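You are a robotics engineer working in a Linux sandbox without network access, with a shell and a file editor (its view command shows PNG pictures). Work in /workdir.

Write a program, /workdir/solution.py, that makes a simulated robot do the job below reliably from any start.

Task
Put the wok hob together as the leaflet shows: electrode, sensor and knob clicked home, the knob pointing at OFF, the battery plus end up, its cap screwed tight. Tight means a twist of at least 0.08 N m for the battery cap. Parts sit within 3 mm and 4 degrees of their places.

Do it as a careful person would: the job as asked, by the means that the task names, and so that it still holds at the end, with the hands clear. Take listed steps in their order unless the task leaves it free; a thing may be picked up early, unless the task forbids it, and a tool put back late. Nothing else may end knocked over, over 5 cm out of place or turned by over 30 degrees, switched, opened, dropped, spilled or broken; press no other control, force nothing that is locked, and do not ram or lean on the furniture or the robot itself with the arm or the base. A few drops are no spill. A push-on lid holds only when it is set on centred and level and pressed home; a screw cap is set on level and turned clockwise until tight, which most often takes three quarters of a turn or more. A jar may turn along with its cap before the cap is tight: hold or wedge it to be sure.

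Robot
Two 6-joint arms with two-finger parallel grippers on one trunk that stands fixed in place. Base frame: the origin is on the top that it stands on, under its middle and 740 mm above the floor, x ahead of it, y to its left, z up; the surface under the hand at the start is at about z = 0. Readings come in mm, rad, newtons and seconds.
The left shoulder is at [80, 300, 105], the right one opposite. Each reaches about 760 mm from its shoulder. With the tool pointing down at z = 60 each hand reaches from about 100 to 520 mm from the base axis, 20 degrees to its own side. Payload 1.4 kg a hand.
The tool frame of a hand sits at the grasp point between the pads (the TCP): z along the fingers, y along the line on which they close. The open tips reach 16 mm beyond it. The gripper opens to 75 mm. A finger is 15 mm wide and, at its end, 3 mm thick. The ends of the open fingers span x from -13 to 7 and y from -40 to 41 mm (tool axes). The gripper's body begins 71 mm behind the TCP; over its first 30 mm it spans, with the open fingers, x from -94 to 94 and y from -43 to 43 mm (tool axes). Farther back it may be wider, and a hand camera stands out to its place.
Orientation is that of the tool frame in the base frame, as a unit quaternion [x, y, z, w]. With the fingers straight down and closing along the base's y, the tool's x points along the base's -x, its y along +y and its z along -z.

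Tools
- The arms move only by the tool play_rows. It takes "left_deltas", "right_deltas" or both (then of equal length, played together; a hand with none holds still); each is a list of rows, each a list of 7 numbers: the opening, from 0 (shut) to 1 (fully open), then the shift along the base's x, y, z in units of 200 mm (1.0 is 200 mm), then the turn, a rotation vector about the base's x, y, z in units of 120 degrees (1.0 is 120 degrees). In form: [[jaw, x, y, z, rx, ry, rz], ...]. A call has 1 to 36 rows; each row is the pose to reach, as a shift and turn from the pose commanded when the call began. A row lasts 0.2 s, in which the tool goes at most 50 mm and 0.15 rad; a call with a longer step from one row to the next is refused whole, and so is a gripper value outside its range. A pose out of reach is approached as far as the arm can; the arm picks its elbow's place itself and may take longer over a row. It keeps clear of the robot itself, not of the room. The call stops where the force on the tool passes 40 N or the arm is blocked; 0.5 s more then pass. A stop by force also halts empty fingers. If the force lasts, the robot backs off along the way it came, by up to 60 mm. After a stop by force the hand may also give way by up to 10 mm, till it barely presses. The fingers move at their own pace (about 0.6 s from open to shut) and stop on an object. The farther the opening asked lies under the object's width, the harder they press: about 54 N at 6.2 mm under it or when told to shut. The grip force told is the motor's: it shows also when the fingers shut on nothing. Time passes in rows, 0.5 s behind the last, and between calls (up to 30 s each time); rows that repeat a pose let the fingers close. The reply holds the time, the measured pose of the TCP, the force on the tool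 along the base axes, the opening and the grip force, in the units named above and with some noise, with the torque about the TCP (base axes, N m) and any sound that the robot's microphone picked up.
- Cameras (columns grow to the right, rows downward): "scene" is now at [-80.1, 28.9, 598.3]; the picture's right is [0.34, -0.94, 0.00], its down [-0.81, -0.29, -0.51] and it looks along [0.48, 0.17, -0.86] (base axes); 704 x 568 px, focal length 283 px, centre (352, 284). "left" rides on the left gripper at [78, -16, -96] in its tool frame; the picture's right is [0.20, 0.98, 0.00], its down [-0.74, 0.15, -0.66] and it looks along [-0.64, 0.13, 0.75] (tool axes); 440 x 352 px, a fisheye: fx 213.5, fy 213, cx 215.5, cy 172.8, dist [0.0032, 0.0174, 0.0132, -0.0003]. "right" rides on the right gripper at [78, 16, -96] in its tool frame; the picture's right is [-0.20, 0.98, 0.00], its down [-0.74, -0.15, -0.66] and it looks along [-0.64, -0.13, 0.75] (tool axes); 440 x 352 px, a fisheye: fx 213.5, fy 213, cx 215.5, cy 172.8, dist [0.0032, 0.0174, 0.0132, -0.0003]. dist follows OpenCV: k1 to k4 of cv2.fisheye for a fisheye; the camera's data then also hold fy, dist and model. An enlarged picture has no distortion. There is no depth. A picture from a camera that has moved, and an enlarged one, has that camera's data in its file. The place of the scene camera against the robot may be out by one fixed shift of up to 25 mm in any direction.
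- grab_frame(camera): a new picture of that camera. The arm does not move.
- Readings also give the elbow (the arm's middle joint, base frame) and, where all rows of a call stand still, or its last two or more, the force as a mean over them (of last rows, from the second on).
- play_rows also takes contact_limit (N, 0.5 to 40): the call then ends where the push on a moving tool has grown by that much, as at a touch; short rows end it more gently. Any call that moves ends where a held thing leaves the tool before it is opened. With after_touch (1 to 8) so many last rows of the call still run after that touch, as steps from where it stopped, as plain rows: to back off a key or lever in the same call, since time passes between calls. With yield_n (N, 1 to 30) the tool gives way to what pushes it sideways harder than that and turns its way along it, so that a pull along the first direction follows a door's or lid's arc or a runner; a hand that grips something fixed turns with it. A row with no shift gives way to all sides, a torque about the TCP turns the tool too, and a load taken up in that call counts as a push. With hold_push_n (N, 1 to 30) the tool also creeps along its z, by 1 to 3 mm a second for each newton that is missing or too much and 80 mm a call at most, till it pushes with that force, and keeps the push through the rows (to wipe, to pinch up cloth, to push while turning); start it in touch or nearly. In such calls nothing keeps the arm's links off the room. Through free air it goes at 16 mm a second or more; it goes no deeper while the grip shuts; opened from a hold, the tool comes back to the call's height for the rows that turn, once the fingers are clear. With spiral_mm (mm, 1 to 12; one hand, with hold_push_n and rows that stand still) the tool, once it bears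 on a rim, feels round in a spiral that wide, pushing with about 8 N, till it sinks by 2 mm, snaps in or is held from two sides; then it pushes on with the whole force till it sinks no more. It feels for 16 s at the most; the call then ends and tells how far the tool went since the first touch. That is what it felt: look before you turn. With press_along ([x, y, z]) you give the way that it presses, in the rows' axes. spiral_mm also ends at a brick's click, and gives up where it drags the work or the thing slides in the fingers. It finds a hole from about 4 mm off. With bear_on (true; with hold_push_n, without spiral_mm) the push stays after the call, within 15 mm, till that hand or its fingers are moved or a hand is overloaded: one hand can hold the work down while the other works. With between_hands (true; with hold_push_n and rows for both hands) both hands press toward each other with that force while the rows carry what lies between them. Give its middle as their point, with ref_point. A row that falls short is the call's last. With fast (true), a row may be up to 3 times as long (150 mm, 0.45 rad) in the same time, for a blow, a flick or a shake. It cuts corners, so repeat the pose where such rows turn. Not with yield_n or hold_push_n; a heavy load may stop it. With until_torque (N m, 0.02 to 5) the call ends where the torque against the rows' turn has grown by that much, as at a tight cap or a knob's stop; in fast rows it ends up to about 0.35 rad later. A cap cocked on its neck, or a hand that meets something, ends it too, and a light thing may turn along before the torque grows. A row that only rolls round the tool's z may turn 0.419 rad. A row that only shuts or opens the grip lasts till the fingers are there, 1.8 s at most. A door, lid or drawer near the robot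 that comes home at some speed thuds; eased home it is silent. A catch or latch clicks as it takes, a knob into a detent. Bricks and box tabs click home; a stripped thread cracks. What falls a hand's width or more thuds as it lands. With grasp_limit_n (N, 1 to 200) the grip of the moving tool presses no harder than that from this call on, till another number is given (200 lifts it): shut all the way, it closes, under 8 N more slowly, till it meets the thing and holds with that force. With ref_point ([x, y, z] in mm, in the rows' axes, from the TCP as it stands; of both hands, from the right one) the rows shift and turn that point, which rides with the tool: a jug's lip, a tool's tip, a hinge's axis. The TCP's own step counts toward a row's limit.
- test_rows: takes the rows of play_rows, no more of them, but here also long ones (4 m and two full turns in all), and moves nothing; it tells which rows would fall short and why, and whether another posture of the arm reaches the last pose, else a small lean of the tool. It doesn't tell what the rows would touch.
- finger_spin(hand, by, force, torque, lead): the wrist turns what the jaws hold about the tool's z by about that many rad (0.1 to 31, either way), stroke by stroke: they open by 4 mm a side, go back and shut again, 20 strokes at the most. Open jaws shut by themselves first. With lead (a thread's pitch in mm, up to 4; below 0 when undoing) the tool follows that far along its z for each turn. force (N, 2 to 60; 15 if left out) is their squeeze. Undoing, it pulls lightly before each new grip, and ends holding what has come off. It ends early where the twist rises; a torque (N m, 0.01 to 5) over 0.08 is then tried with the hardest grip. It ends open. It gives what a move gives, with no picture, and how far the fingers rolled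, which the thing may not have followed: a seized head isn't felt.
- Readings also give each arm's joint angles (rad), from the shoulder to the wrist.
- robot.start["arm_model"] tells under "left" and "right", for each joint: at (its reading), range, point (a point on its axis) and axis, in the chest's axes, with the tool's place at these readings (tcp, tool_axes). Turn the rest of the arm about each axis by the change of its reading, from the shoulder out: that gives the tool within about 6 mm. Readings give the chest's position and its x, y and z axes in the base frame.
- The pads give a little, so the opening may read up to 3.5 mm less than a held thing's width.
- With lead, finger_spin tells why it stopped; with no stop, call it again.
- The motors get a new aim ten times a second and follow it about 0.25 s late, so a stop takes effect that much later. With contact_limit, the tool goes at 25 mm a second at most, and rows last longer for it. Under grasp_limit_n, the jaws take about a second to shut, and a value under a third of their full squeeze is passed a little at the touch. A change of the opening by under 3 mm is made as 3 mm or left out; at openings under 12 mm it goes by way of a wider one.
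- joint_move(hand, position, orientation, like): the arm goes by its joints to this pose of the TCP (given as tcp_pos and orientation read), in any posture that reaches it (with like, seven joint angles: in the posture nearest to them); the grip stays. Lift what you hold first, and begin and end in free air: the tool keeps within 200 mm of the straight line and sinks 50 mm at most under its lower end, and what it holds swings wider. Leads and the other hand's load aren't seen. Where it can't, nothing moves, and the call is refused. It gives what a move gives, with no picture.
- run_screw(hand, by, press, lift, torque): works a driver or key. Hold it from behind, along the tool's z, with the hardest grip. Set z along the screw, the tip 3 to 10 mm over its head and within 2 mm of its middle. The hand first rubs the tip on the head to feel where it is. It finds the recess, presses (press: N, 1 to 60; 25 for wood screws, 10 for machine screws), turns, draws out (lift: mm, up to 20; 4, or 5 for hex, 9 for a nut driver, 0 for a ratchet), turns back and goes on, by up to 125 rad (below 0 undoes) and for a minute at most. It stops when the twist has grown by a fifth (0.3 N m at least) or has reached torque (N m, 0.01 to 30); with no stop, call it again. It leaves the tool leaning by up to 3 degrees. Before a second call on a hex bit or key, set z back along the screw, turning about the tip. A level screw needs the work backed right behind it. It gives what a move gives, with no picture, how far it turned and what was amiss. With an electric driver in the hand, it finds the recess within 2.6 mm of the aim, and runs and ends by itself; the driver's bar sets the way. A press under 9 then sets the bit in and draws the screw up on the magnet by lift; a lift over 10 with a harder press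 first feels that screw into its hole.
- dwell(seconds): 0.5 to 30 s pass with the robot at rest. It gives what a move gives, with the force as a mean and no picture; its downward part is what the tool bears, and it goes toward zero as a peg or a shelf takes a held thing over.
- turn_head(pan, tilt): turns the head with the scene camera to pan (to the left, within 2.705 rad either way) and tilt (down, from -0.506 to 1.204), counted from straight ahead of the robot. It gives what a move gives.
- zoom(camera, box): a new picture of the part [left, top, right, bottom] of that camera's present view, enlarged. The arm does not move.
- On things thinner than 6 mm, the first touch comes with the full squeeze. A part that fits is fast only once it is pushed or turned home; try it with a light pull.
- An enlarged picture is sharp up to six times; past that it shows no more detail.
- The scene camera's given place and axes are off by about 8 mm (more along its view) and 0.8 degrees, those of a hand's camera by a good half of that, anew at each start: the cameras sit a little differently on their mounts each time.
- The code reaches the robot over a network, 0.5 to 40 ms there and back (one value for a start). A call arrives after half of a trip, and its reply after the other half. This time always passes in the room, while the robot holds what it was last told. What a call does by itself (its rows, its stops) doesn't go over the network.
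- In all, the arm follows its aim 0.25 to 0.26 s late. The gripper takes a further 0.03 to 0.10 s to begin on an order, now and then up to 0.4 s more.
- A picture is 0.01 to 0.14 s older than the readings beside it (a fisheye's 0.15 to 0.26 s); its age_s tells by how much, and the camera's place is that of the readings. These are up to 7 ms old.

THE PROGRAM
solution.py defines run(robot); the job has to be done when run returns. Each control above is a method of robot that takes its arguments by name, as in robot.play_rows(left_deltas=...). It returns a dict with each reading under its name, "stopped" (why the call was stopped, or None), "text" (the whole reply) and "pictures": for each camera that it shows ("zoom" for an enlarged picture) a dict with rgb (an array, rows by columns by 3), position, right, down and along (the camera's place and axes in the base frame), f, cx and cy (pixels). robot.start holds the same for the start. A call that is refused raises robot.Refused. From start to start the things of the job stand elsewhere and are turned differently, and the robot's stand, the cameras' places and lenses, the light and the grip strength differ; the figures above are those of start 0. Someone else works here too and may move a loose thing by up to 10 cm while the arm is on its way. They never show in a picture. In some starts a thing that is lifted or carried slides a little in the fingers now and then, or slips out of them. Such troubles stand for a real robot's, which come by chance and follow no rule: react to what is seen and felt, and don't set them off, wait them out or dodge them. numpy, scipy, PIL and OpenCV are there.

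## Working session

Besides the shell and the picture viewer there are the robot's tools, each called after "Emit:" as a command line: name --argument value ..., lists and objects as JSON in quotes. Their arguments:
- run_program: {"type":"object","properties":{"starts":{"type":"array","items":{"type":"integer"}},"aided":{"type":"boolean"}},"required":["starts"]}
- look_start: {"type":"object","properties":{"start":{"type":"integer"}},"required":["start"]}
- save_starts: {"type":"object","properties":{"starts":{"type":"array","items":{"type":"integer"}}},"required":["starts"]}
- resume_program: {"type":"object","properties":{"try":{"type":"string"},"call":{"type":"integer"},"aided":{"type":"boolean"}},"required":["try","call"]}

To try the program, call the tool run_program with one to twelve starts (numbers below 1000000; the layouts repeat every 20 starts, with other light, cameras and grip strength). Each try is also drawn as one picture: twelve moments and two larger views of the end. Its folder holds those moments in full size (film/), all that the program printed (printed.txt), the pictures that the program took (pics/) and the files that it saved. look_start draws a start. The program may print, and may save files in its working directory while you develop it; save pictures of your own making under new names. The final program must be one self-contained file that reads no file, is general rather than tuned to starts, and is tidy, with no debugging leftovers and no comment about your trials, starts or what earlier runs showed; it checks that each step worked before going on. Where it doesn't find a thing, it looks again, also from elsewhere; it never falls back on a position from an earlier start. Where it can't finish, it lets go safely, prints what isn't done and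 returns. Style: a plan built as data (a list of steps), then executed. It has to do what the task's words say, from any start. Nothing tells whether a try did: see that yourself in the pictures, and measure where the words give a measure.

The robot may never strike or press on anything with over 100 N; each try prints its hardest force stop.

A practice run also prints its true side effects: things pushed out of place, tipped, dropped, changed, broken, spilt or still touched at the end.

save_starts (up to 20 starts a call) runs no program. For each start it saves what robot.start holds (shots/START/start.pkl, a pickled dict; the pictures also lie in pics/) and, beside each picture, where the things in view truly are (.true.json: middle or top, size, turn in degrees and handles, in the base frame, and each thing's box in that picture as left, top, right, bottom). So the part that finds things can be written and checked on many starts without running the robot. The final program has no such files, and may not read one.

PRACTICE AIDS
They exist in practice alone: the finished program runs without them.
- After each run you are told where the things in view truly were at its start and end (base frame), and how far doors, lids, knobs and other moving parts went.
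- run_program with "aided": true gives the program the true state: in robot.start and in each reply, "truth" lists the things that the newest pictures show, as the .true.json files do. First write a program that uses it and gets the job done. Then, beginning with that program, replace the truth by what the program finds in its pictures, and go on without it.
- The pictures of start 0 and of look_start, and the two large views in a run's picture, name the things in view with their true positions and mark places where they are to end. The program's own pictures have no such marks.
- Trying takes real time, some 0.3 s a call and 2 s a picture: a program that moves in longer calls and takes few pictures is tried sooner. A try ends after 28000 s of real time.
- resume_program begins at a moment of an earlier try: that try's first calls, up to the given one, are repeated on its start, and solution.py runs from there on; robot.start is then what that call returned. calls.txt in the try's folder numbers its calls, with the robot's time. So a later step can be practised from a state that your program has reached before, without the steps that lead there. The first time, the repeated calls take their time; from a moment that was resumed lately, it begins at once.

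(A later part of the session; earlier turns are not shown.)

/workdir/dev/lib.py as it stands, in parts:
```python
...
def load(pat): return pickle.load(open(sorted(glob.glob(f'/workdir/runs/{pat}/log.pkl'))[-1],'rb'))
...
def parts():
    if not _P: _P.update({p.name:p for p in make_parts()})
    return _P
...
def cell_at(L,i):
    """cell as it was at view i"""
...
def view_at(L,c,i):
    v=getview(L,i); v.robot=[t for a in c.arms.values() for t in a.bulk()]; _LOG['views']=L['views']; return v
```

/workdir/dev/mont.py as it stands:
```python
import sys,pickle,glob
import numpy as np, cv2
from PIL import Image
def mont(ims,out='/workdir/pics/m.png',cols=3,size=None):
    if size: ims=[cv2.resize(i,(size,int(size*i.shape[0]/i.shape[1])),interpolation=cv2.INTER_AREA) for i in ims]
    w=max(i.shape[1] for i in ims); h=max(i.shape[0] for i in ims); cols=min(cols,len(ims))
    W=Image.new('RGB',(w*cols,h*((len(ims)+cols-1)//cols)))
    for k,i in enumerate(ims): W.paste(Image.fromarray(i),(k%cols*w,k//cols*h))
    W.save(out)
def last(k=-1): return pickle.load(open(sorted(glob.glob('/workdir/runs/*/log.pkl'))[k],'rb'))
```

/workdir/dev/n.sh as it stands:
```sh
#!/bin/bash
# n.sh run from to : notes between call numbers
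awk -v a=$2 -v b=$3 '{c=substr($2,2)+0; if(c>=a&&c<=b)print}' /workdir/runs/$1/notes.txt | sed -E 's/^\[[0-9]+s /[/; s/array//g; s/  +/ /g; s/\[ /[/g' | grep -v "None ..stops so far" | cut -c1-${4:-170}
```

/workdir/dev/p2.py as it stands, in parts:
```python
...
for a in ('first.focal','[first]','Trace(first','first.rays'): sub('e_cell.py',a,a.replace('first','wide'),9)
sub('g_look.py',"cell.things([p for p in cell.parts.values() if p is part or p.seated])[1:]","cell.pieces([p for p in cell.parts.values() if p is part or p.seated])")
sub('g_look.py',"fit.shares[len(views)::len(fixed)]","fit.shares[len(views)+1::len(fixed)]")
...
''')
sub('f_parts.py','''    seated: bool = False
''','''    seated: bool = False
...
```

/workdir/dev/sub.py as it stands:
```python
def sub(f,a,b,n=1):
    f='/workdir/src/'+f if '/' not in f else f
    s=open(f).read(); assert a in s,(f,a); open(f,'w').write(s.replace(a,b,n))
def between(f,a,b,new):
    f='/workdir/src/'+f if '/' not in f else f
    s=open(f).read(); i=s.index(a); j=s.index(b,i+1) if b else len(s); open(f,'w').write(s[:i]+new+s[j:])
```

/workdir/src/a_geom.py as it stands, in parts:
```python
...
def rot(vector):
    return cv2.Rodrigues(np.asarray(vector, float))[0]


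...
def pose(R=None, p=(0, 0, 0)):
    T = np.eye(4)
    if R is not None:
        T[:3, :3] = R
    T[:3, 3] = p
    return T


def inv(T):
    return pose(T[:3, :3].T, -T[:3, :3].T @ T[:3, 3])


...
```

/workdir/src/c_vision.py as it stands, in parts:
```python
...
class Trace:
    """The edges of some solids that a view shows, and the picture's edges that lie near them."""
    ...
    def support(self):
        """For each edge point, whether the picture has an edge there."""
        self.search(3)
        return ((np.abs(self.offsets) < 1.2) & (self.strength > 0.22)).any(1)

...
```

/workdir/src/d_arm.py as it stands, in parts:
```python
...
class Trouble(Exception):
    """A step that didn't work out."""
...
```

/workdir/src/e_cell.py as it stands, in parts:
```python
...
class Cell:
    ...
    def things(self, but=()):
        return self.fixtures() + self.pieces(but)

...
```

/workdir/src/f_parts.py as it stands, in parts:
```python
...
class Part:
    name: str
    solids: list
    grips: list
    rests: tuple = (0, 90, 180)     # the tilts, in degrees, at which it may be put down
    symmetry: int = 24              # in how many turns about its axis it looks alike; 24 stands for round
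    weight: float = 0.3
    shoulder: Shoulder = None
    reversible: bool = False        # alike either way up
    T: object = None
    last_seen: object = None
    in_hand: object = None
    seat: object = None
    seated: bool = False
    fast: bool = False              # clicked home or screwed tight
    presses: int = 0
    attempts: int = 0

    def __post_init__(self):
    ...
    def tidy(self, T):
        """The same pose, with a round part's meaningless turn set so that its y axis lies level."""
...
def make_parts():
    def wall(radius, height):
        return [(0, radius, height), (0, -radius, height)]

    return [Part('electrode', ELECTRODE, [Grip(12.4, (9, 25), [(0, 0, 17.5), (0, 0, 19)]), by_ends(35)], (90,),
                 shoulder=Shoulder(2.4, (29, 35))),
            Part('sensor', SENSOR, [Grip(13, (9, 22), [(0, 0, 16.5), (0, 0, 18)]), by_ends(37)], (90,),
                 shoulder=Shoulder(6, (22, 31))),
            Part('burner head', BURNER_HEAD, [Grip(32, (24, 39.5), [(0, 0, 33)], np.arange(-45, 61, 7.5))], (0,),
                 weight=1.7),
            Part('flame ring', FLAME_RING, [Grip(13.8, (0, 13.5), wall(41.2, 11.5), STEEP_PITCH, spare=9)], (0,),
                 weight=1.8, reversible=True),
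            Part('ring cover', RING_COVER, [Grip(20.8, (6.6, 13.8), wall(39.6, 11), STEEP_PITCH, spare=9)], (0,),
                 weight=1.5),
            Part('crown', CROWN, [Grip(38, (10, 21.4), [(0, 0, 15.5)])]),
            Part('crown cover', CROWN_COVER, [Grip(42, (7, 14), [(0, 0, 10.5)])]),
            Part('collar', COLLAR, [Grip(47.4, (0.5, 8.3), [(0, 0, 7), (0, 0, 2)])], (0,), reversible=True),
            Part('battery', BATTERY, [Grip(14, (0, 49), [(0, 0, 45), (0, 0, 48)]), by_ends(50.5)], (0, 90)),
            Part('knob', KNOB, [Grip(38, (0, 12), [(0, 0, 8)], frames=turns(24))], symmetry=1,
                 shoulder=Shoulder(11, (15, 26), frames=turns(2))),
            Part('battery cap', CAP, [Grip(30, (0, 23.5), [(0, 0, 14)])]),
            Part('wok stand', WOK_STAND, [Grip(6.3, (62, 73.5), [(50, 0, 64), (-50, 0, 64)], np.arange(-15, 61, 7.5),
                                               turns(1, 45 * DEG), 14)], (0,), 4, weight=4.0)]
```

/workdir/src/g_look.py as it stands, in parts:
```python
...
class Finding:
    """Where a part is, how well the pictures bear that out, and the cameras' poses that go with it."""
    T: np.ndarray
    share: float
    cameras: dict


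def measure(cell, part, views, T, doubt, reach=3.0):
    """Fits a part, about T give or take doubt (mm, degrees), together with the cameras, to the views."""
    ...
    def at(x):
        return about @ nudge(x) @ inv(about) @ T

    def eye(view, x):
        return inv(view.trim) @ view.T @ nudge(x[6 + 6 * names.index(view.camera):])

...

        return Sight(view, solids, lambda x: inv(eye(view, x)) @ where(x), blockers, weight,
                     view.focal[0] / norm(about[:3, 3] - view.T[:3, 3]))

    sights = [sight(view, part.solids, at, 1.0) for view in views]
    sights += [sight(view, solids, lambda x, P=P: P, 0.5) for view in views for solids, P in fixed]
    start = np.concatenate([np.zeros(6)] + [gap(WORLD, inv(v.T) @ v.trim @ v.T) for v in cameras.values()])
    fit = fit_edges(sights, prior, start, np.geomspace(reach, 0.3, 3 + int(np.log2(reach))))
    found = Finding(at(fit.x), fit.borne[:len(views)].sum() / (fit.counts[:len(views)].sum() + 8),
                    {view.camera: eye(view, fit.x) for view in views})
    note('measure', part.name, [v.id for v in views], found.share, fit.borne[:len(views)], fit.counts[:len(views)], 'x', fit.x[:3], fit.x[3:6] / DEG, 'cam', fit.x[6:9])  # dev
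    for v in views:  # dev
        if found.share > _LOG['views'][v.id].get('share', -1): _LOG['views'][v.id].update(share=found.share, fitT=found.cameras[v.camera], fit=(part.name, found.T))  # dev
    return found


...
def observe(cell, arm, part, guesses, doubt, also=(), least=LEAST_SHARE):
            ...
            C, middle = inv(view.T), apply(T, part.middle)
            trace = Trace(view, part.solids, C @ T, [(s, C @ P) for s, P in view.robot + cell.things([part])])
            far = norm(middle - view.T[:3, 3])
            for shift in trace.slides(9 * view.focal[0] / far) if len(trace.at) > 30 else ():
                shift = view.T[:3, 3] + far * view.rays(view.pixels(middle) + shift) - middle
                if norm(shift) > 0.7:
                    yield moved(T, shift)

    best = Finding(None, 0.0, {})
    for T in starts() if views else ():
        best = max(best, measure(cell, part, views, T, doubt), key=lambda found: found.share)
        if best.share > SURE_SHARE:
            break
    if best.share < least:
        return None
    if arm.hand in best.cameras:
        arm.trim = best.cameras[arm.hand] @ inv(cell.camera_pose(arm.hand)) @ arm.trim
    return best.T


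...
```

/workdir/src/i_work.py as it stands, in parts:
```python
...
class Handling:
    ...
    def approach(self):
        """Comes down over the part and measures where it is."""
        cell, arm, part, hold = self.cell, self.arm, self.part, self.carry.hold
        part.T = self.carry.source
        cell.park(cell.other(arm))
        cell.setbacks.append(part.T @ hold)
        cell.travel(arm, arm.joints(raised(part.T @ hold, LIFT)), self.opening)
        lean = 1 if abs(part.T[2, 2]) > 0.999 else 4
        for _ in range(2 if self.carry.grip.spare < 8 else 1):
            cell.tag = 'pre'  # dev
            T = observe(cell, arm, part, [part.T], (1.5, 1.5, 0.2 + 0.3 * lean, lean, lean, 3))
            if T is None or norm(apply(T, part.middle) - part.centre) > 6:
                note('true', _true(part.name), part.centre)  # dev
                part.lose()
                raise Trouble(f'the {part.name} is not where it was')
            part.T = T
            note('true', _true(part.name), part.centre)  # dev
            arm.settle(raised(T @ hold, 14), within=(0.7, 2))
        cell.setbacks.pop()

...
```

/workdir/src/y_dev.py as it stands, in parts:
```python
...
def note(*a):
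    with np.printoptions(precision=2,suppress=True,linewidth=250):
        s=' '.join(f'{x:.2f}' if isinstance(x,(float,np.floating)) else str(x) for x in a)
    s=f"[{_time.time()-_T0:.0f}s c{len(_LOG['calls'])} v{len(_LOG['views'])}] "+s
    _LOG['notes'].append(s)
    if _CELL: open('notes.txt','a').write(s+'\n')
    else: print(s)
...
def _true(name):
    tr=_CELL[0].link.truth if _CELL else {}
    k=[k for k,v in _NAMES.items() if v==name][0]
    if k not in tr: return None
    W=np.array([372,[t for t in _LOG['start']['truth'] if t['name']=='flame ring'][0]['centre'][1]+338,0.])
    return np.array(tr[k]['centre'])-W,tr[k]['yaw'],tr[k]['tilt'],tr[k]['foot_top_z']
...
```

View /workdir/pics/m.png

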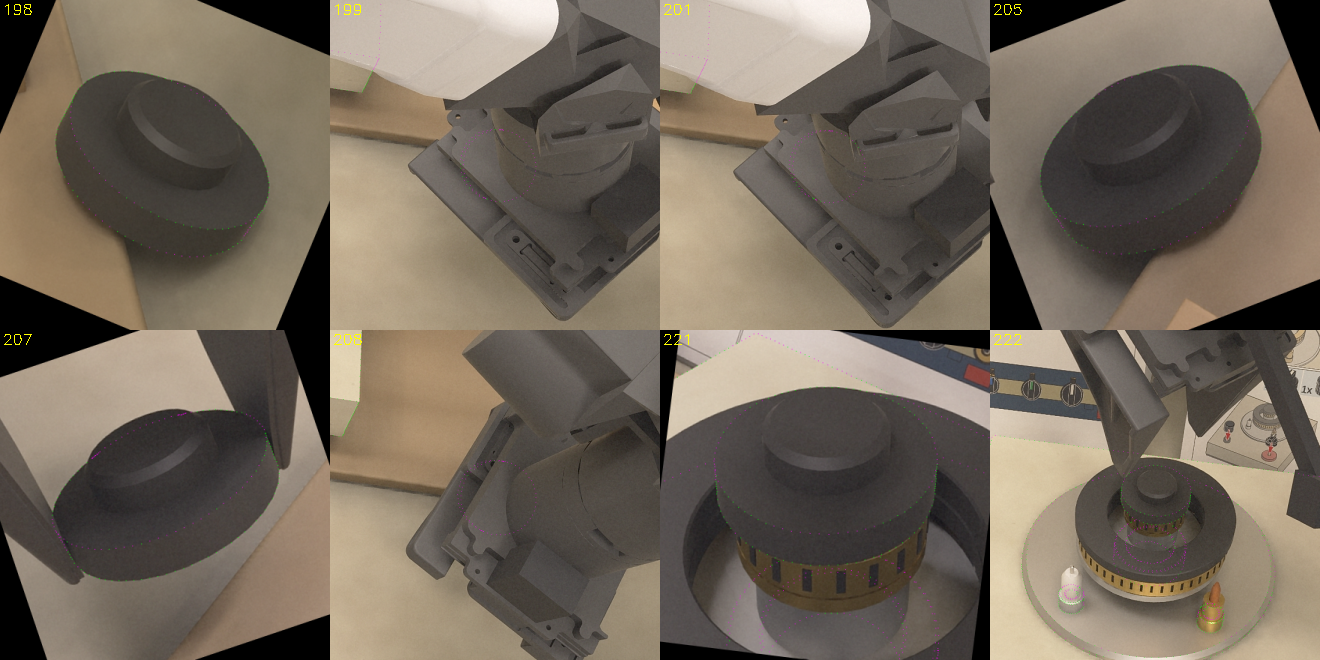

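```bash
cd /workdir; sed -n 85,230p src/c_vision.py; cat dev/lib.py; cat dev/re1.py
```

```text
    image = np.log(cv2.GaussianBlur(image, (0, 0), 0.8) + 40)
    gx, gy = cv2.Sobel(image, -1, 1, 0) / 8, cv2.Sobel(image, -1, 0, 1) / 8
    size = (gx * gx + gy * gy).sum(2) + 0.025 ** 2
    return [cv2.GaussianBlur(f.sum(2) / size, (0, 0), 0.8) for f in (gx * gx - gy * gy, 2 * gx * gy)]


def shifted_sums(image, pixels, weights, reach):
    """The weighted sum of an image over some pixels, for each shift of them by up to reach."""
    steps = np.arange(-reach, reach + 1)
    u, v = (np.clip(p.astype(int)[:, None] + steps, 0, n - 1) for p, n in zip(pixels.T, image.shape[::-1]))
    return np.tensordot(np.float32(weights), image[v[:, :, None], u[:, None]], 1)


def peaks(score, apart):
    """The pixels at which a map is highest within so many pixels, the highest first."""
    v, u = np.nonzero(score == cv2.dilate(score, np.ones((2 * apart + 1, 2 * apart + 1))))
    return np.stack([u, v], 1)[np.argsort(-score[v, u])]


class Trace:
    """The edges of some solids that a view shows, and the picture's edges that lie near them."""

    def __init__(self, view, solids, T, blockers=(), spacing=5.0):
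        """T and the blockers' poses are in the camera's frame."""
        self.view, self.things = view, [(solids, T), *blockers]
        eye = inv(T)[:3, 3]
        edges = []
        for solid in solids:
            step = spacing * max(norm(solid.centre - eye), 60) / view.focal[0]
            edges += solid.edges(eye, lambda length: int(min(length / step, 30 + length / step / 4, 220) + 0.5))
        points, along, outline = map(np.concatenate, zip(*edges))
        p = apply(T, points)
        keep = np.flatnonzero(view.shows(view.lens(p)) & (p[:, 2] > 15))
        p = p[keep]
        keep = keep[(cast(self.things, np.zeros(3), unit(p))[0] > norm(p, axis=1) - 0.4)
                    & (norm(np.cross(along[keep] @ T[:3, :3].T, unit(p)), axis=1) > 0.25)]
        self.points, self.along, self.outline = points[keep], along[keep], outline[keep]
        self.at = view.lens(apply(T, self.points))
        self.tangent = unit(view.lens(apply(T, self.points + 0.05 * self.along)) - self.at)
        self.normal = self.tangent[:, ::-1] * [1, -1]

    def search(self, reach):
        """Finds the strongest picture edges across each model edge, within reach pixels."""
        self.offsets, self.strength = np.zeros((2, len(self.at), 4))
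        if not len(self.at):
            return
        steps = np.arange(-int(reach) - 2, int(reach) + 3)
        line = self.at[:, None] + steps[:, None] * self.normal[:, None]
        colour = sum(sample(self.view.smooth, line + k * self.tangent[:, None]) for k in (-1.5, 0, 1.5)) / 3
        slope = norm(colour[:, 2:] - colour[:, :-2], axis=2)
        a, b, c = slope[:, :-2], slope[:, 1:-1], slope[:, 2:]
        contrast = (b - 3) / (colour[:, 2:-2].mean(2) + 50)
        strength = np.where((b > a) & (b >= c) & (contrast > 0.025), contrast / (np.abs(contrast) + 0.12), 0)
        place = steps[2:-2] + 0.5 * (a - c) / np.minimum(a - 2 * b + c, -1e-6)
        best = np.argsort(-strength, axis=1)[:, :4]
        self.strength = np.take_along_axis(strength, best, 1)
        self.offsets = np.where(self.strength > 0, np.take_along_axis(place, best, 1), 1e3)

    def across(self, T):
        return ((self.view.lens(apply(T, self.points)) - self.at) * self.normal).sum(1)

    def match(self, across, scale):
        """The miss of each edge point against its likeliest picture edge, and the weight of that pairing."""
        miss = self.offsets - across[:, None]
        weight = self.strength / (1 + (miss / scale) ** 2) ** 2
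        rows, best = np.arange(len(miss)), weight.argmax(1)
        return miss[rows, best], weight[rows, best]

    def support(self):
        """For each edge point, whether the picture has an edge there."""
        self.search(3)
        return ((np.abs(self.offsets) < 1.2) & (self.strength > 0.22)).any(1)

    def tally(self):
        """How many outline points the picture bears out, and of how many; those between like paints are less missed."""
        borne = self.support()
        missed = self.outline & ~borne
        paints = np.array([solid.paint for solids, _ in self.things for solid in solids] + [None])
        rays = (self.view.rays((self.at + side * self.normal)[missed]) @ self.view.T[:3, :3] for side in (-2, 2))
        alike = np.equal(*(paints[cast(self.things, np.zeros(3), side)[1]] for side in rays))
        return (self.outline & borne).sum(), self.outline.sum() - 0.6 * alike.sum()

    def agreement(self, grain, shrink, reach):
        """How well the edges lie along the grain of the shrunk picture, for each shift of up to reach of its pixels."""
        nx, ny = self.normal.T
        return sum(shifted_sums(field, (self.at + 0.5) / shrink, weights, reach)
                   for field, weights in zip(grain, (nx * nx - ny * ny, 2 * nx * ny))) / max(len(nx), 1)

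    def slides(self, reach, count=1):
        """The shifts in the picture, up to reach pixels, at which the edges match best."""
        shrink = max(1.0, reach / 30)
        reach = int(np.ceil(reach / shrink))
        score = self.agreement(grain(self.view.shrunk(shrink)), shrink, reach)
        return [(peak - reach) * shrink for peak in peaks(score, 2)[:count]]


@dataclass
class Sight:
    """Solids expected in a view. place(x) is their pose in the camera's frame for the unknowns x."""
    view: View
    solids: list
    place: object
    blockers: object = lambda x: ()
    weight: float = 1.0
    scale: float = 1.0      # pixels for each unit of the reach of a search


@dataclass
class Fit:
    x: np.ndarray
    spread: np.ndarray
    borne: np.ndarray       # for each sight, how many of the expected outline points the picture bears out
    counts: np.ndarray

    @property
    def share(self):
        return self.borne.sum() / max(self.counts.sum(), 1)


EDGE_NOISE = 1.0


def fit_edges(sights, prior, start=None, reaches=(10, 5, 3)):
    """Finds the unknowns (zero on average, with covariance or deviations prior) that lay the models on the pictures."""
    prior = np.asarray(prior, float)
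    stiffness = np.diag(prior ** -2.0) if prior.ndim == 1 else np.linalg.inv(prior)
    x = np.zeros(len(prior)) if start is None else np.array(start, float)
    for reach in reaches:
        traces = [Trace(s.view, s.solids, s.place(x), s.blockers(x)) for s in sights]
        slopes = []
        for s, trace in zip(sights, traces):
            trace.search(max(3, reach * s.scale))
            slopes.append(np.stack([trace.across(s.place(x + step)) for step in 1e-5 * np.eye(len(x))], 1) / 1e-5)
        step = np.zeros(len(x))
        for narrow in np.geomspace(0.6, 0.2, 8):
            A, b = stiffness.copy(), -stiffness @ (x + step)
            for s, trace, J in zip(sights, traces, slopes):
                miss, weight = trace.match(J @ step, max(0.8, narrow * max(3, reach * s.scale)))
                weight = weight * s.weight / EDGE_NOISE ** 2
                A, b = A + J.T @ (J * weight[:, None]), b + J.T @ (weight * miss)
            step += np.linalg.solve(A, b)
        x = x + step
    tallies = [Trace(s.view, s.solids, s.place(x), s.blockers(x)).tally() for s in sights]
    return Fit(x, np.linalg.inv(A), *np.transpose(tallies))


import glob,os,pickle,time
for _f in sorted(glob.glob('/workdir/src/[a-y]_*.py')): exec(compile(open(_f).read(),_f,'exec'))
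from mont import mont
np.set_printoptions(precision=2,suppress=True,linewidth=200)
def load(pat): return pickle.load(open(sorted(glob.glob(f'/workdir/runs/{pat}/log.pkl'))[-1],'rb'))
def overlay(view,things,up=1,crop=None,blockers=(),col=(0,255,0)):
    im=cv2.resize(view.rgb.astype(np.uint8),None,fx=up,fy=up,interpolation=cv2.INTER_CUBIC)
    C=inv(view.T); al=[(s,C@T) for s,T in list(things)+list(blockers)]
    for s,T in things:
        t=Trace(view,s,C@T,al,spacing=4)
        if not len(t.at): continue
        ok=t.support()
        for (u,v),o in zip((t.at+.5)*up-.5,ok):
            u,v=int(round(u)),int(round(v)); im[v:v+1+(up>1),u:u+1+(up>1)]=col if o else (255,0,255)
    if crop is not None: im=im[int(crop[1]*up):int(crop[3]*up),int(crop[0]*up):int(crop[2]*up)]
    return im
def getview(L,i):
    d=L['views'][i]; p=dict(d['pic']); p['rgb']=cv2.imdecode(p['rgb'],1); v=View(p,d['cam']); v.T=d['T'].copy(); v.trim=d.get('trim',np.eye(4)); v.d=d; v.id=i; return v
def img(L,i): return cv2.imdecode(L['views'][i]['pic']['rgb'],1)
def upright(v,im=None):
    im=v.rgb.astype(np.uint8) if im is None else im
    c=v.T[:3,3]+150*v.rays(v.size/2); d=v.pixels(c+Z)-v.pixels(c); a=np.degrees(np.arctan2(d[0],-d[1])); h,w=im.shape[:2]
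    return cv2.warpAffine(im,cv2.getRotationMatrix2D((w/2,h/2),a,1),(w,h))
def ortho(v,o,ex,ey,xr,yr,s=5,step=10):
    xs=np.arange(xr[0],xr[1],1/s); ys=np.arange(yr[1],yr[0],-1/s)
    P=o+xs[None,:,None]*ex+ys[:,None,None]*ey
    im=sample(v.rgb,v.pixels(P)); im=(255*(im/255)**.7).astype(np.uint8); g=im.copy()
    for x in range(int(np.ceil(xr[0]/step))*step,xr[1],step): cv2.line(g,(int((x-xr[0])*s),0),(int((x-xr[0])*s),9999),(0,255,255),1)
    for y in range(int(np.ceil(yr[0]/step))*step,yr[1],step): cv2.line(g,(0,int((yr[1]-y)*s)),(9999,int((yr[1]-y)*s)),(0,255,255),1)
    im=cv2.addWeighted(im,.75,g,.25,0)
    for x in range(int(np.ceil(xr[0]/step))*step,xr[1],step): cv2.putText(im,str(x),(int((x-xr[0])*s)+1,10),0,.33,(255,255,0))
    for y in range(int(np.ceil(yr[0]/step))*step,yr[1],step): cv2.putText(im,str(y),(0,int((yr[1]-y)*s)-1),0,.33,(255,255,0))
    return im
_P={}
def parts():
    if not _P: _P.update({p.name:p for p in make_parts()})
    return _P
def show(L,ids,size=400,cols=4,gamma=.7,over=True,up=True):
    ims=[]
    for i in ids:
        v=getview(L,i); th=[]
        if 'fit' in v.d and over: v.T=v.d['fitT']; th=[(parts()[v.d['fit'][0]].solids,v.d['fit'][1]),(HOB,WORLD)]
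        im=overlay(v,th); im=(255*(im/255)**gamma).astype(np.uint8)
        if v.camera!='scene' and up and v.bend is None: im=upright(v,im)
        if v.camera=='scene': im=im[:,68:636]
        im=cv2.resize(im,(size,size*im.shape[0]//im.shape[1]),interpolation=cv2.INTER_AREA); cv2.putText(im,str(i),(2,14),0,.5,(255,255,0)); ims.append(im)
    mont(ims,cols=cols)
class Fake: pass
def cell_at(L,i):
    """cell as it was at view i"""
    r=Fake(); r.start=L['start']; c=Cell(r); d=L['views'][i]
    c.link.reading=[x['r'] for x in L['calls'][:d['call']] if 'left_tcp_pos' in x['r']][-1]
    for h,a in c.arms.items():
        a.errors,a.stand=d['arms'][h]['errors'],d['arms'][h]['stand']; a.trim=d['arms'][h]['tool']@inv(a.tool)
    st=[S for n,S in L.get('states',{}).items() if n<=d['call']]
    if st:
        S=st[-1]; c.wood=S['wood']; c.lenses['scene'].T=S['scene']
        for h,a in c.arms.items(): a.spread=S['arms'][h]['spread']
        for k,(T,ls,se) in S['parts'].items(): c.parts[k].seated=se
    for k,T in d['parts'].items(): c.parts[k].T=T
    return c
def view_at(L,c,i):
    v=getview(L,i); v.robot=[t for a in c.arms.values() for t in a.bulk()]; _LOG['views']=L['views']; return v
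# re-measure logged observations with the present code
from lib import *
import sys,lib
lib.note=lambda *a:None
names=sys.argv[1].split(',')
for run in sys.argv[2:]:
    L=load(run); V=L['views']; out={}
    for i,d in enumerate(V[:-1]):
        if 'fit' in d and d['cam']!='scene' and 'fit' in V[i+1] and (d['fit'][0] in names or names==['all']) and (d['tag']!='held' or i%6<2):
            old=d['share']; n,T=d['fit']; c=cell_at(L,i); p=c.parts[n]; vs=[view_at(L,c,k) for k in (i,i+1)]
            if d['tag']!='held' and T[2,2]>.99: T=moved(T@pose(p=p.middle),turn=swing(T[:3,2],Z))@pose(p=-p.middle)
            dbt={'pre':(1.5,1.5,.5,1,1,3),'held':(2,2,2,4,4,4),'put':(1.5,1.5,1.5,1.2,1.2,3)}[d['tag']]
            f=measure(c,p,vs,T,dbt); s=f"{i}{d['tag'][:2]} {old:.2f}>{f.share:.2f}"
            if d['tag']!='held':
                s+=f" z{f.T[2,3]:.1f} t{np.arccos(min(1,f.T[2,2]))/DEG:.1f}"
            if d['tag']=='pre':
                F=T@pose(rot(X*np.pi),2*p.middle)
                s+=' F'+'/'.join(f'{measure(c,p,vs,moved(F,Z*dz),(2,2,2,1,1,3)).share:.2f}' for dz in (0,7))
            out.setdefault(n,[]).append(s)
    for n,s in out.items(): print(run[4:],n,'; '.join(s),flush=True)
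```

```bash
cd /workdir/dev; cat > fl.py <<'EOF'
from lib import *
import sys,lib
lib.note=lambda *a:None
PIV={'crown cover':10.5,'battery cap':12.5,'crown':16,'knob':6,'ring cover':10.5}
def ev(c,p,vs,f):
    e=0
    for v in vs:
        C=inv(f.cameras[v.camera]); t=Trace(v,p.solids,C@f.T,[(s,C@P) for s,P in c.things([p])]+[(s,inv(v.T)@P) for s,P in v.robot])
        e=e+np.array([t.support().sum(),len(t.at)])
    return e
names=sys.argv[1].split(','); tags=sys.argv[2].split(',')
for run in sys.argv[3:]:
    L=load(run); V=L['views']; out={}
    for i,d in enumerate(V[:-1]):
        if 'fit' in d and d['cam']!='scene' and V[i+1]['cam']=='scene' and 'fit' in V[i+1] and d['fit'][0] in names and d['tag'] in tags and len(out.get(d['fit'][0],[]))<9:
            n,T=d['fit']; c=cell_at(L,i); p=c.parts[n]; vs=[view_at(L,c,k) for k in (i,i+1)]
            dbt=(2,2,2,4,4,4)
            f=measure(c,p,vs,T,dbt); F=measure(c,p,vs,f.T@pose(rot(X*np.pi),2*PIV[n]*Z),dbt)
            a,b=ev(c,p,vs,f),ev(c,p,vs,F)
            out.setdefault(n,[]).append(f"{i}{d['tag'][:2]} {a[0]}/{a[1]} F{b[0]}/{b[1]} [{(b-a)@[1,-.3]:.0f}]")
    for n,s in out.items(): print(run[4:],n,'; '.join(s),flush=True)
EOF
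python fl.py 'crown cover' pre,put 022_start37 & python fl.py 'crown cover,battery cap,crown,knob,ring cover' pre,put 022_start{36,38,22,24,26}; wait
```

```text
start37 crown cover 183pr 162/176 F165/323 [-41]; 189pu 28/168 F58/297 [-9]; 198pr 84/125 F163/252 [41]; 200pu 81/126 F172/257 [52]; 205pr 88/129 F172/264 [44]; 221pu 137/202 F280/441 [71]; 227pr 151/198 F335/426 [116]; 241pu 146/201 F328/428 [114]; 247pr 140/198 F299/424 [91]
start36 ring cover 146pr 466/578 F249/666 [-243]; 154pu 464/588 F314/720 [-190]
start36 crown 159pr 453/522 F205/429 [-220]; 177pu 447/545 F229/454 [-191]
start36 crown cover 183pr 110/125 F110/264 [-42]; 193pu 139/209 F134/458 [-80]
start36 knob 231pr 300/393 F164/310 [-111]; 243pu 313/352 F153/243 [-127]
start36 battery cap 249pr 234/370 F204/436 [-50]; 262pu 212/389 F206/454 [-26]; 268pr 268/464 F240/516 [-44]; 274pu 254/444 F241/490 [-27]
start38 ring cover 137pr 351/446 F214/516 [-158]; 149pu 343/471 F248/603 [-135]
start38 crown 154pr 442/530 F203/432 [-210]; 167pu 446/535 F224/440 [-194]
start38 crown cover 173pr 114/120 F115/271 [-44]; 175pr 104/105 F106/285 [-52]; 182pu 153/154 F154/376 [-66]; 188pr 159/165 F162/378 [-61]; 203pu 150/200 F157/448 [-67]
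start38 knob 247pr 262/303 F99/182 [-127]; 256pu 399/429 F155/276 [-198]; 262pr 344/407 F154/284 [-153]; 277pu 434/489 F200/325 [-185]
start38 battery cap 283pr 228/347 F213/409 [-34]; 299pu 262/422 F243/458 [-30]
start22 ring cover 212pr 327/491 F182/563 [-167]; 224pu 367/505 F256/621 [-146]
start22 crown 229pr 446/530 F187/432 [-230]; 239pu 460/529 F235/455 [-203]
start22 crown cover 245pr 173/215 F161/310 [-40]; 247pr 144/210 F118/276 [-46]; 254pu 140/163 F117/248 [-48]; 260pr 165/183 F168/398 [-62]; 272pu 148/206 F145/452 [-77]
start22 knob 313pr 398/455 F159/323 [-199]; 331pu 322/377 F134/289 [-162]
start22 battery cap 337pr 256/437 F229/520 [-52]; 350pu 169/373 F188/414 [7]; 356pr 276/454 F250/508 [-42]; 362pu 295/448 F256/497 [-54]
start24 ring cover 174pr 334/445 F195/532 [-165]; 182pu 371/508 F269/638 [-141]
start24 crown 187pr 427/500 F125/407 [-274]; 199pu 410/506 F203/408 [-178]
start24 crown cover 205pr 149/172 F152/361 [-54]; 221pu 135/200 F141/439 [-66]
start24 knob 259pr 378/433 F164/297 [-173]; 265pu 366/413 F126/250 [-191]; 270pr 262/319 F101/232 [-135]; 283pu 373/439 F147/287 [-180]
start24 battery cap 289pr 209/371 F199/432 [-28]; 305pu 219/394 F217/446 [-18]; 311pr 242/438 F222/486 [-34]; 317pu 279/428 F246/477 [-48]
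start26 ring cover 126pr 330/407 F233/464 [-114]; 134pu 368/469 F253/599 [-154]
start26 crown 139pr 455/529 F199/436 [-228]; 151pu 416/482 F229/399 [-162]
start26 crown cover 157pr 154/170 F155/311 [-41]; 167pu 148/203 F154/449 [-68]
start26 knob 211pr 331/397 F135/279 [-161]; 223pu 425/465 F186/294 [-188]
start26 battery cap 229pr 169/333 F160/286 [5]; 235pu 282/509 F171/400 [-78]; 240pr 294/426 F225/396 [-60]; 248pu 154/197 F129/249 [-41]; 254pr 305/456 F260/534 [-68]; 272pu 231/380 F232/440 [-17]; 278pr 293/457 F246/515 [-64]; 284pu 271/442 F240/498 [-48]
```

```bash
cd /workdir/dev; python - <<'EOF'
from sub import *
sub('c_vision.py','''        """How many outline points the picture bears out, and of how many; those between like paints are less missed."""
''','''        """How many outline points the picture bears out, of how many, and how far all the edges speak for the pose.

        Outline points between like paints are less missed."""
''')
sub('c_vision.py',"self.outline.sum() - 0.6 * alike.sum()","self.outline.sum() - 0.6 * alike.sum(), (borne - 0.3).sum()")
sub('c_vision.py','''    counts: np.ndarray
''','''    counts: np.ndarray
    evidence: np.ndarray
''')
sub('g_look.py','''    share: float
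''','''    share: float
    evidence: float
''')
sub('g_look.py','''    found = Finding(at(fit.x), fit.borne[:len(views)].sum() / (fit.counts[:len(views)].sum() + 8),
                    {view.camera: eye(view, fit.x) for view in views})
''','''    borne, count, evidence = (values[:len(views)].sum() for values in (fit.borne, fit.counts, fit.evidence))
    found = Finding(at(fit.x), borne / (count + 8), evidence, {view.camera: eye(view, fit.x) for view in views})
''')
sub('g_look.py',"Finding(None, 0.0, {})","Finding(None, 0.0, 0.0, {})")
sub('g_look.py','''    if best.share < least:
        return None
''','''    if best.share < least:
        return None
    if part.pivot and not part.fast and arm.load is None:
        over = measure(cell, part, views, best.T @ pose(rot(X * np.pi), 2 * part.pivot * Z), (2, 2, 2, 4, 4, 4))
        best = over if over.evidence > best.evidence + 20 else best
''')
sub('f_parts.py','''    reversible: bool = False        # alike either way up
''','''    reversible: bool = False        # alike either way up
    pivot: float = None             # the height about which it can be turned over and still show much the same outline
''')
sub('f_parts.py',"[(0, 0, 15.5)])]),","[(0, 0, 15.5)])], pivot=16),")
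sub('f_parts.py',"[(0, 0, 10.5)])]),","[(0, 0, 10.5)])], pivot=10.5),")
sub('f_parts.py',"[(0, 0, 14)])]),","[(0, 0, 14)])], pivot=12.5),")
sub('f_parts.py',"symmetry=1,\n","symmetry=1, pivot=6,\n")
sub('f_parts.py',"weight=1.5),","weight=1.5, pivot=10.5),")
sub('i_work.py','''            part.T = T
            note('true', _true(part.name), part.centre)  # dev
''','''            if T[:3, 2] @ part.T[:3, 2] < 0:
                part.T = part.tidy(T)
                raise Trouble(f'the {part.name} lies the other way up')
            part.T = T
            note('true', _true(part.name), part.centre)  # dev
''')
EOF
./n.sh 022_start26 345 371 170; echo; ./n.sh 022_start27 335 357 170
```

```text
[c351 v132] settle 6 [-0.06 0.24 -1.28] [0.15 0.26 0.2 ]
[c353 v134] measure ring cover [132, 133] 0.85 [100. 34.] [107.8 41. ] x [0.15 0.05 -0.06] [-0.19 -0.2 -0. ] cam [-0.12 -1.1 -0.88]
[c353 v134] true None [36.3 0.54 123.91] 0.57
[c354 v134] h 9.71 11.12 [-0.22 -0.17] [0.29 0.41 0.03] [-0.2, -0.5, -1.9]
[c355 v134] h 8.21 11.38 [0.27 1.47] [0.35 0.49 0.24] [3.7, -2.3, -0.3]
[c356 v134] h 6.71 10.26 [0.85 0.44] [0.07 0.22 0.3 ] [1.3, -0.1, -1.2]
[c357 v134] h 5.21 9.19 [0.01 -0.75] [-0.02 0.09 0.22] [-2.2, 1.3, -3.4]
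[c358 v134] h 3.71 9.34 [-1.3 -0.55] [0.09 0.42 -0.1 ] [2.6, -2.5, -0.2]
[c359 v134] F 4 [-2.81 3.7 5.4 0.94 0.92 -0.28] [2.6, -0.6, -0.4] [-0.08, 0.04, -0.09]
[c360 v134] F 4 [-1.15 1.56 5.04 0.35 0.32 0.31] [1.1, -2.3, 2.3] [0.1, 0.17, 0.05]
[c361 v134] F 4 [-2.21 4.9 4.99 0.56 0.41 -0.08] [-0.8, 1.4, 1.3] [0.04, 0.1, 0.0]
[c362 v134] F 4 [-2.98 2.17 0.87 0.86 0.79 0.3 ] [0.7, -1.0, -1.1] [-0.01, 0.11, 0.03]
[c363 v134] F 3 [-1.02 1.01 -1.04 0.2 0.56 -0.4 ] [-0.3, 0.2, -0.1] [-0.1, -0.02, -0.02]
[c369 v134] settle 1 [-5.06 2.05 -5.51] [0.56 1.37 0.04]
[c371 v136] measure ring cover [134, 135] 0.83 [100. 73.] [114. 85.8] x [-0.79 1.99 0.24] [-0.09 0.15 0. ] cam [0.09 -0.4 -0.38]
[c371 v136] PUT ring cover [2.14 0.24 0.17 0. ] None
[c371 v136] STATE

[c336 v127] settle 12 [-0.76 -0.22 1. ] [0.11 -0.11 0.14]
[c338 v129] measure ring cover [127, 128] 0.75 [86. 61.] [109. 79.] x [-0.34 0.53 -0.52] [0.09 0.05 -0. ] cam [0.62 -1.02 -0.19]
[c338 v129] measure ring cover [127, 128] 0.39 [40. 34.] [106. 76.8] x [-0.25 0.41 -0.75] [-2.87 -2.53 -0.63] cam [0.63 -1.14 -0.1 ]
[c338 v129] measure ring cover [127, 128] 0.29 [23. 30.] [94.8 80.4] x [-0.83 0.48 -0.95] [-0.44 -0.91 0.18] cam [0.62 -1.14 -0.09]
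[c338 v129] measure ring cover [127, 128] 0.21 [15. 16.] [82.2 57.8] x [-1.34 0.25 1. ] [-2.14 -2.37 -1.25] cam [0.57 -1.11 -0.12]
[c338 v129] measure ring cover [127, 128] 0.21 [14. 20.] [82. 68.2] x [0.84 0.47 -1.66] [-1.26 2.57 -0.65] cam [0.62 -1.15 -0.09]
[c338 v129] measure ring cover [127, 128] 0.75 [86. 61.] [109. 79.] x [0.17 0.26 -0. ] [0.09 0.05 -0. ] cam [0.62 -1.02 -0.19]
[c338 v129] measure ring cover [127, 128] 0.21 [23. 18.] [116. 71.8] x [-2.45 0.28 0.21] [-1.84 1.06 0. ] cam [0.66 -1.12 -0.2 ]
[c338 v129] measure ring cover [127, 128] 0.22 [21. 22.] [104.2 87.4] x [-1.33 -0.86 0.53] [-3.28 0.01 0.3 ] cam [0.6 -1.15 -0.09]
[c338 v129] measure ring cover [127, 128] 0.28 [18. 35.] [97.2 82.8] x [1.66 0.46 -0.7 ] [1.27 -0.89 0.02] cam [0.62 -1.12 -0.12]
[c338 v129] measure ring cover [127, 128] 0.21 [18. 11.] [80. 47.8] x [-0.48 0.4 -0.77] [-0.77 -2.98 -1.18] cam [0.62 -1.13 -0.18]
[c338 v129] measure ring cover [127, 128] 0.20 [17. 12.] [85.8 50.2] x [-0.22 0.34 0.52] [0.51 -1.73 -0.49] cam [0.64 -1.13 -0.18]
[c338 v129] measure ring cover [127, 128] 0.13 [9. 10.] [81.6 51.2] x [-0.51 0.85 0.51] [1.82 -0.08 -0.34] cam [0.63 -1.07 -0.13]
[c338 v129] measure ring cover [127, 128] 0.15 [6. 18.] [75.4 78. ] x [1.25 -0.11 -1.64] [-0.88 -0.07 0.2 ] cam [0.64 -1.11 -0.13]
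[c338 v129] true None [34.94 0.18 121.18] 0.15
[c339 v129] settle 0 [0.04 0.23 1.14] [0.26 -0.16 -0.04]
[c341 v131] measure ring cover [129, 130] 0.78 [88. 63.] [107.2 77.4] x [-0.13 0.15 0.46] [-0.03 0.02 0. ] cam [0.67 -0.81 -0. ]
[c341 v131] true None [34.36 -0.63 122.02] 0.34
[c342 v131] h 7.82 9.28 [0.21 -0.42] [0.23 -0.15 0.05] [2.7, 2.8, -1.3]
[c343 v131] h 6.32 7.29 [0.67 0.3 ] [0.29 -0.16 -0.03] [2.3, 1.9, -0.7]
[c344 v131] h 4.82 5.48 [0.68 0.02] [0.29 -0.2 0.04] [2.3, 2.2, -0.6]
[c345 v131] h 3.32 5.32 [-1.02 -0.09] [-0.04 0.01 0.08] [5.9, 6.9, 1.2]
[c346 v131] h 1.82 3.27 [0.36 0.53] [0.1 -0.09 -0.01] [3.4, 2.2, -1.2]
[c347 v131] h -1.18 0.09 [0.31 0.76] [0.13 -0.13 0.04] [1.7, 3.8, -0.8]
[c348 v131] h -4.18 0.22 [0.4 0.44] [-0.2 0.16 0.01] [5.6, 5.1, 2.8]
[c349 v131] h -7.18 0.00 [-0.1 0.72] [-0.41 0.32 0.06] [-1.1, -0.6, -0.9]
[c355 v131] settle 1 [-1.57 -0.4 -2.29] [-0.18 0.33 -0.15]
[c357 v133] measure ring cover [131, 132] 0.91 [108. 92.] [117.4 95. ] x [-1.43 -1.51 -0.08] [-0.05 0.16 -0. ] cam [0.56 0.13 -0.93]
[c357 v133] PUT ring cover [2.08 -0.08 0.16 0. ] None
[c357 v133] STATE
```

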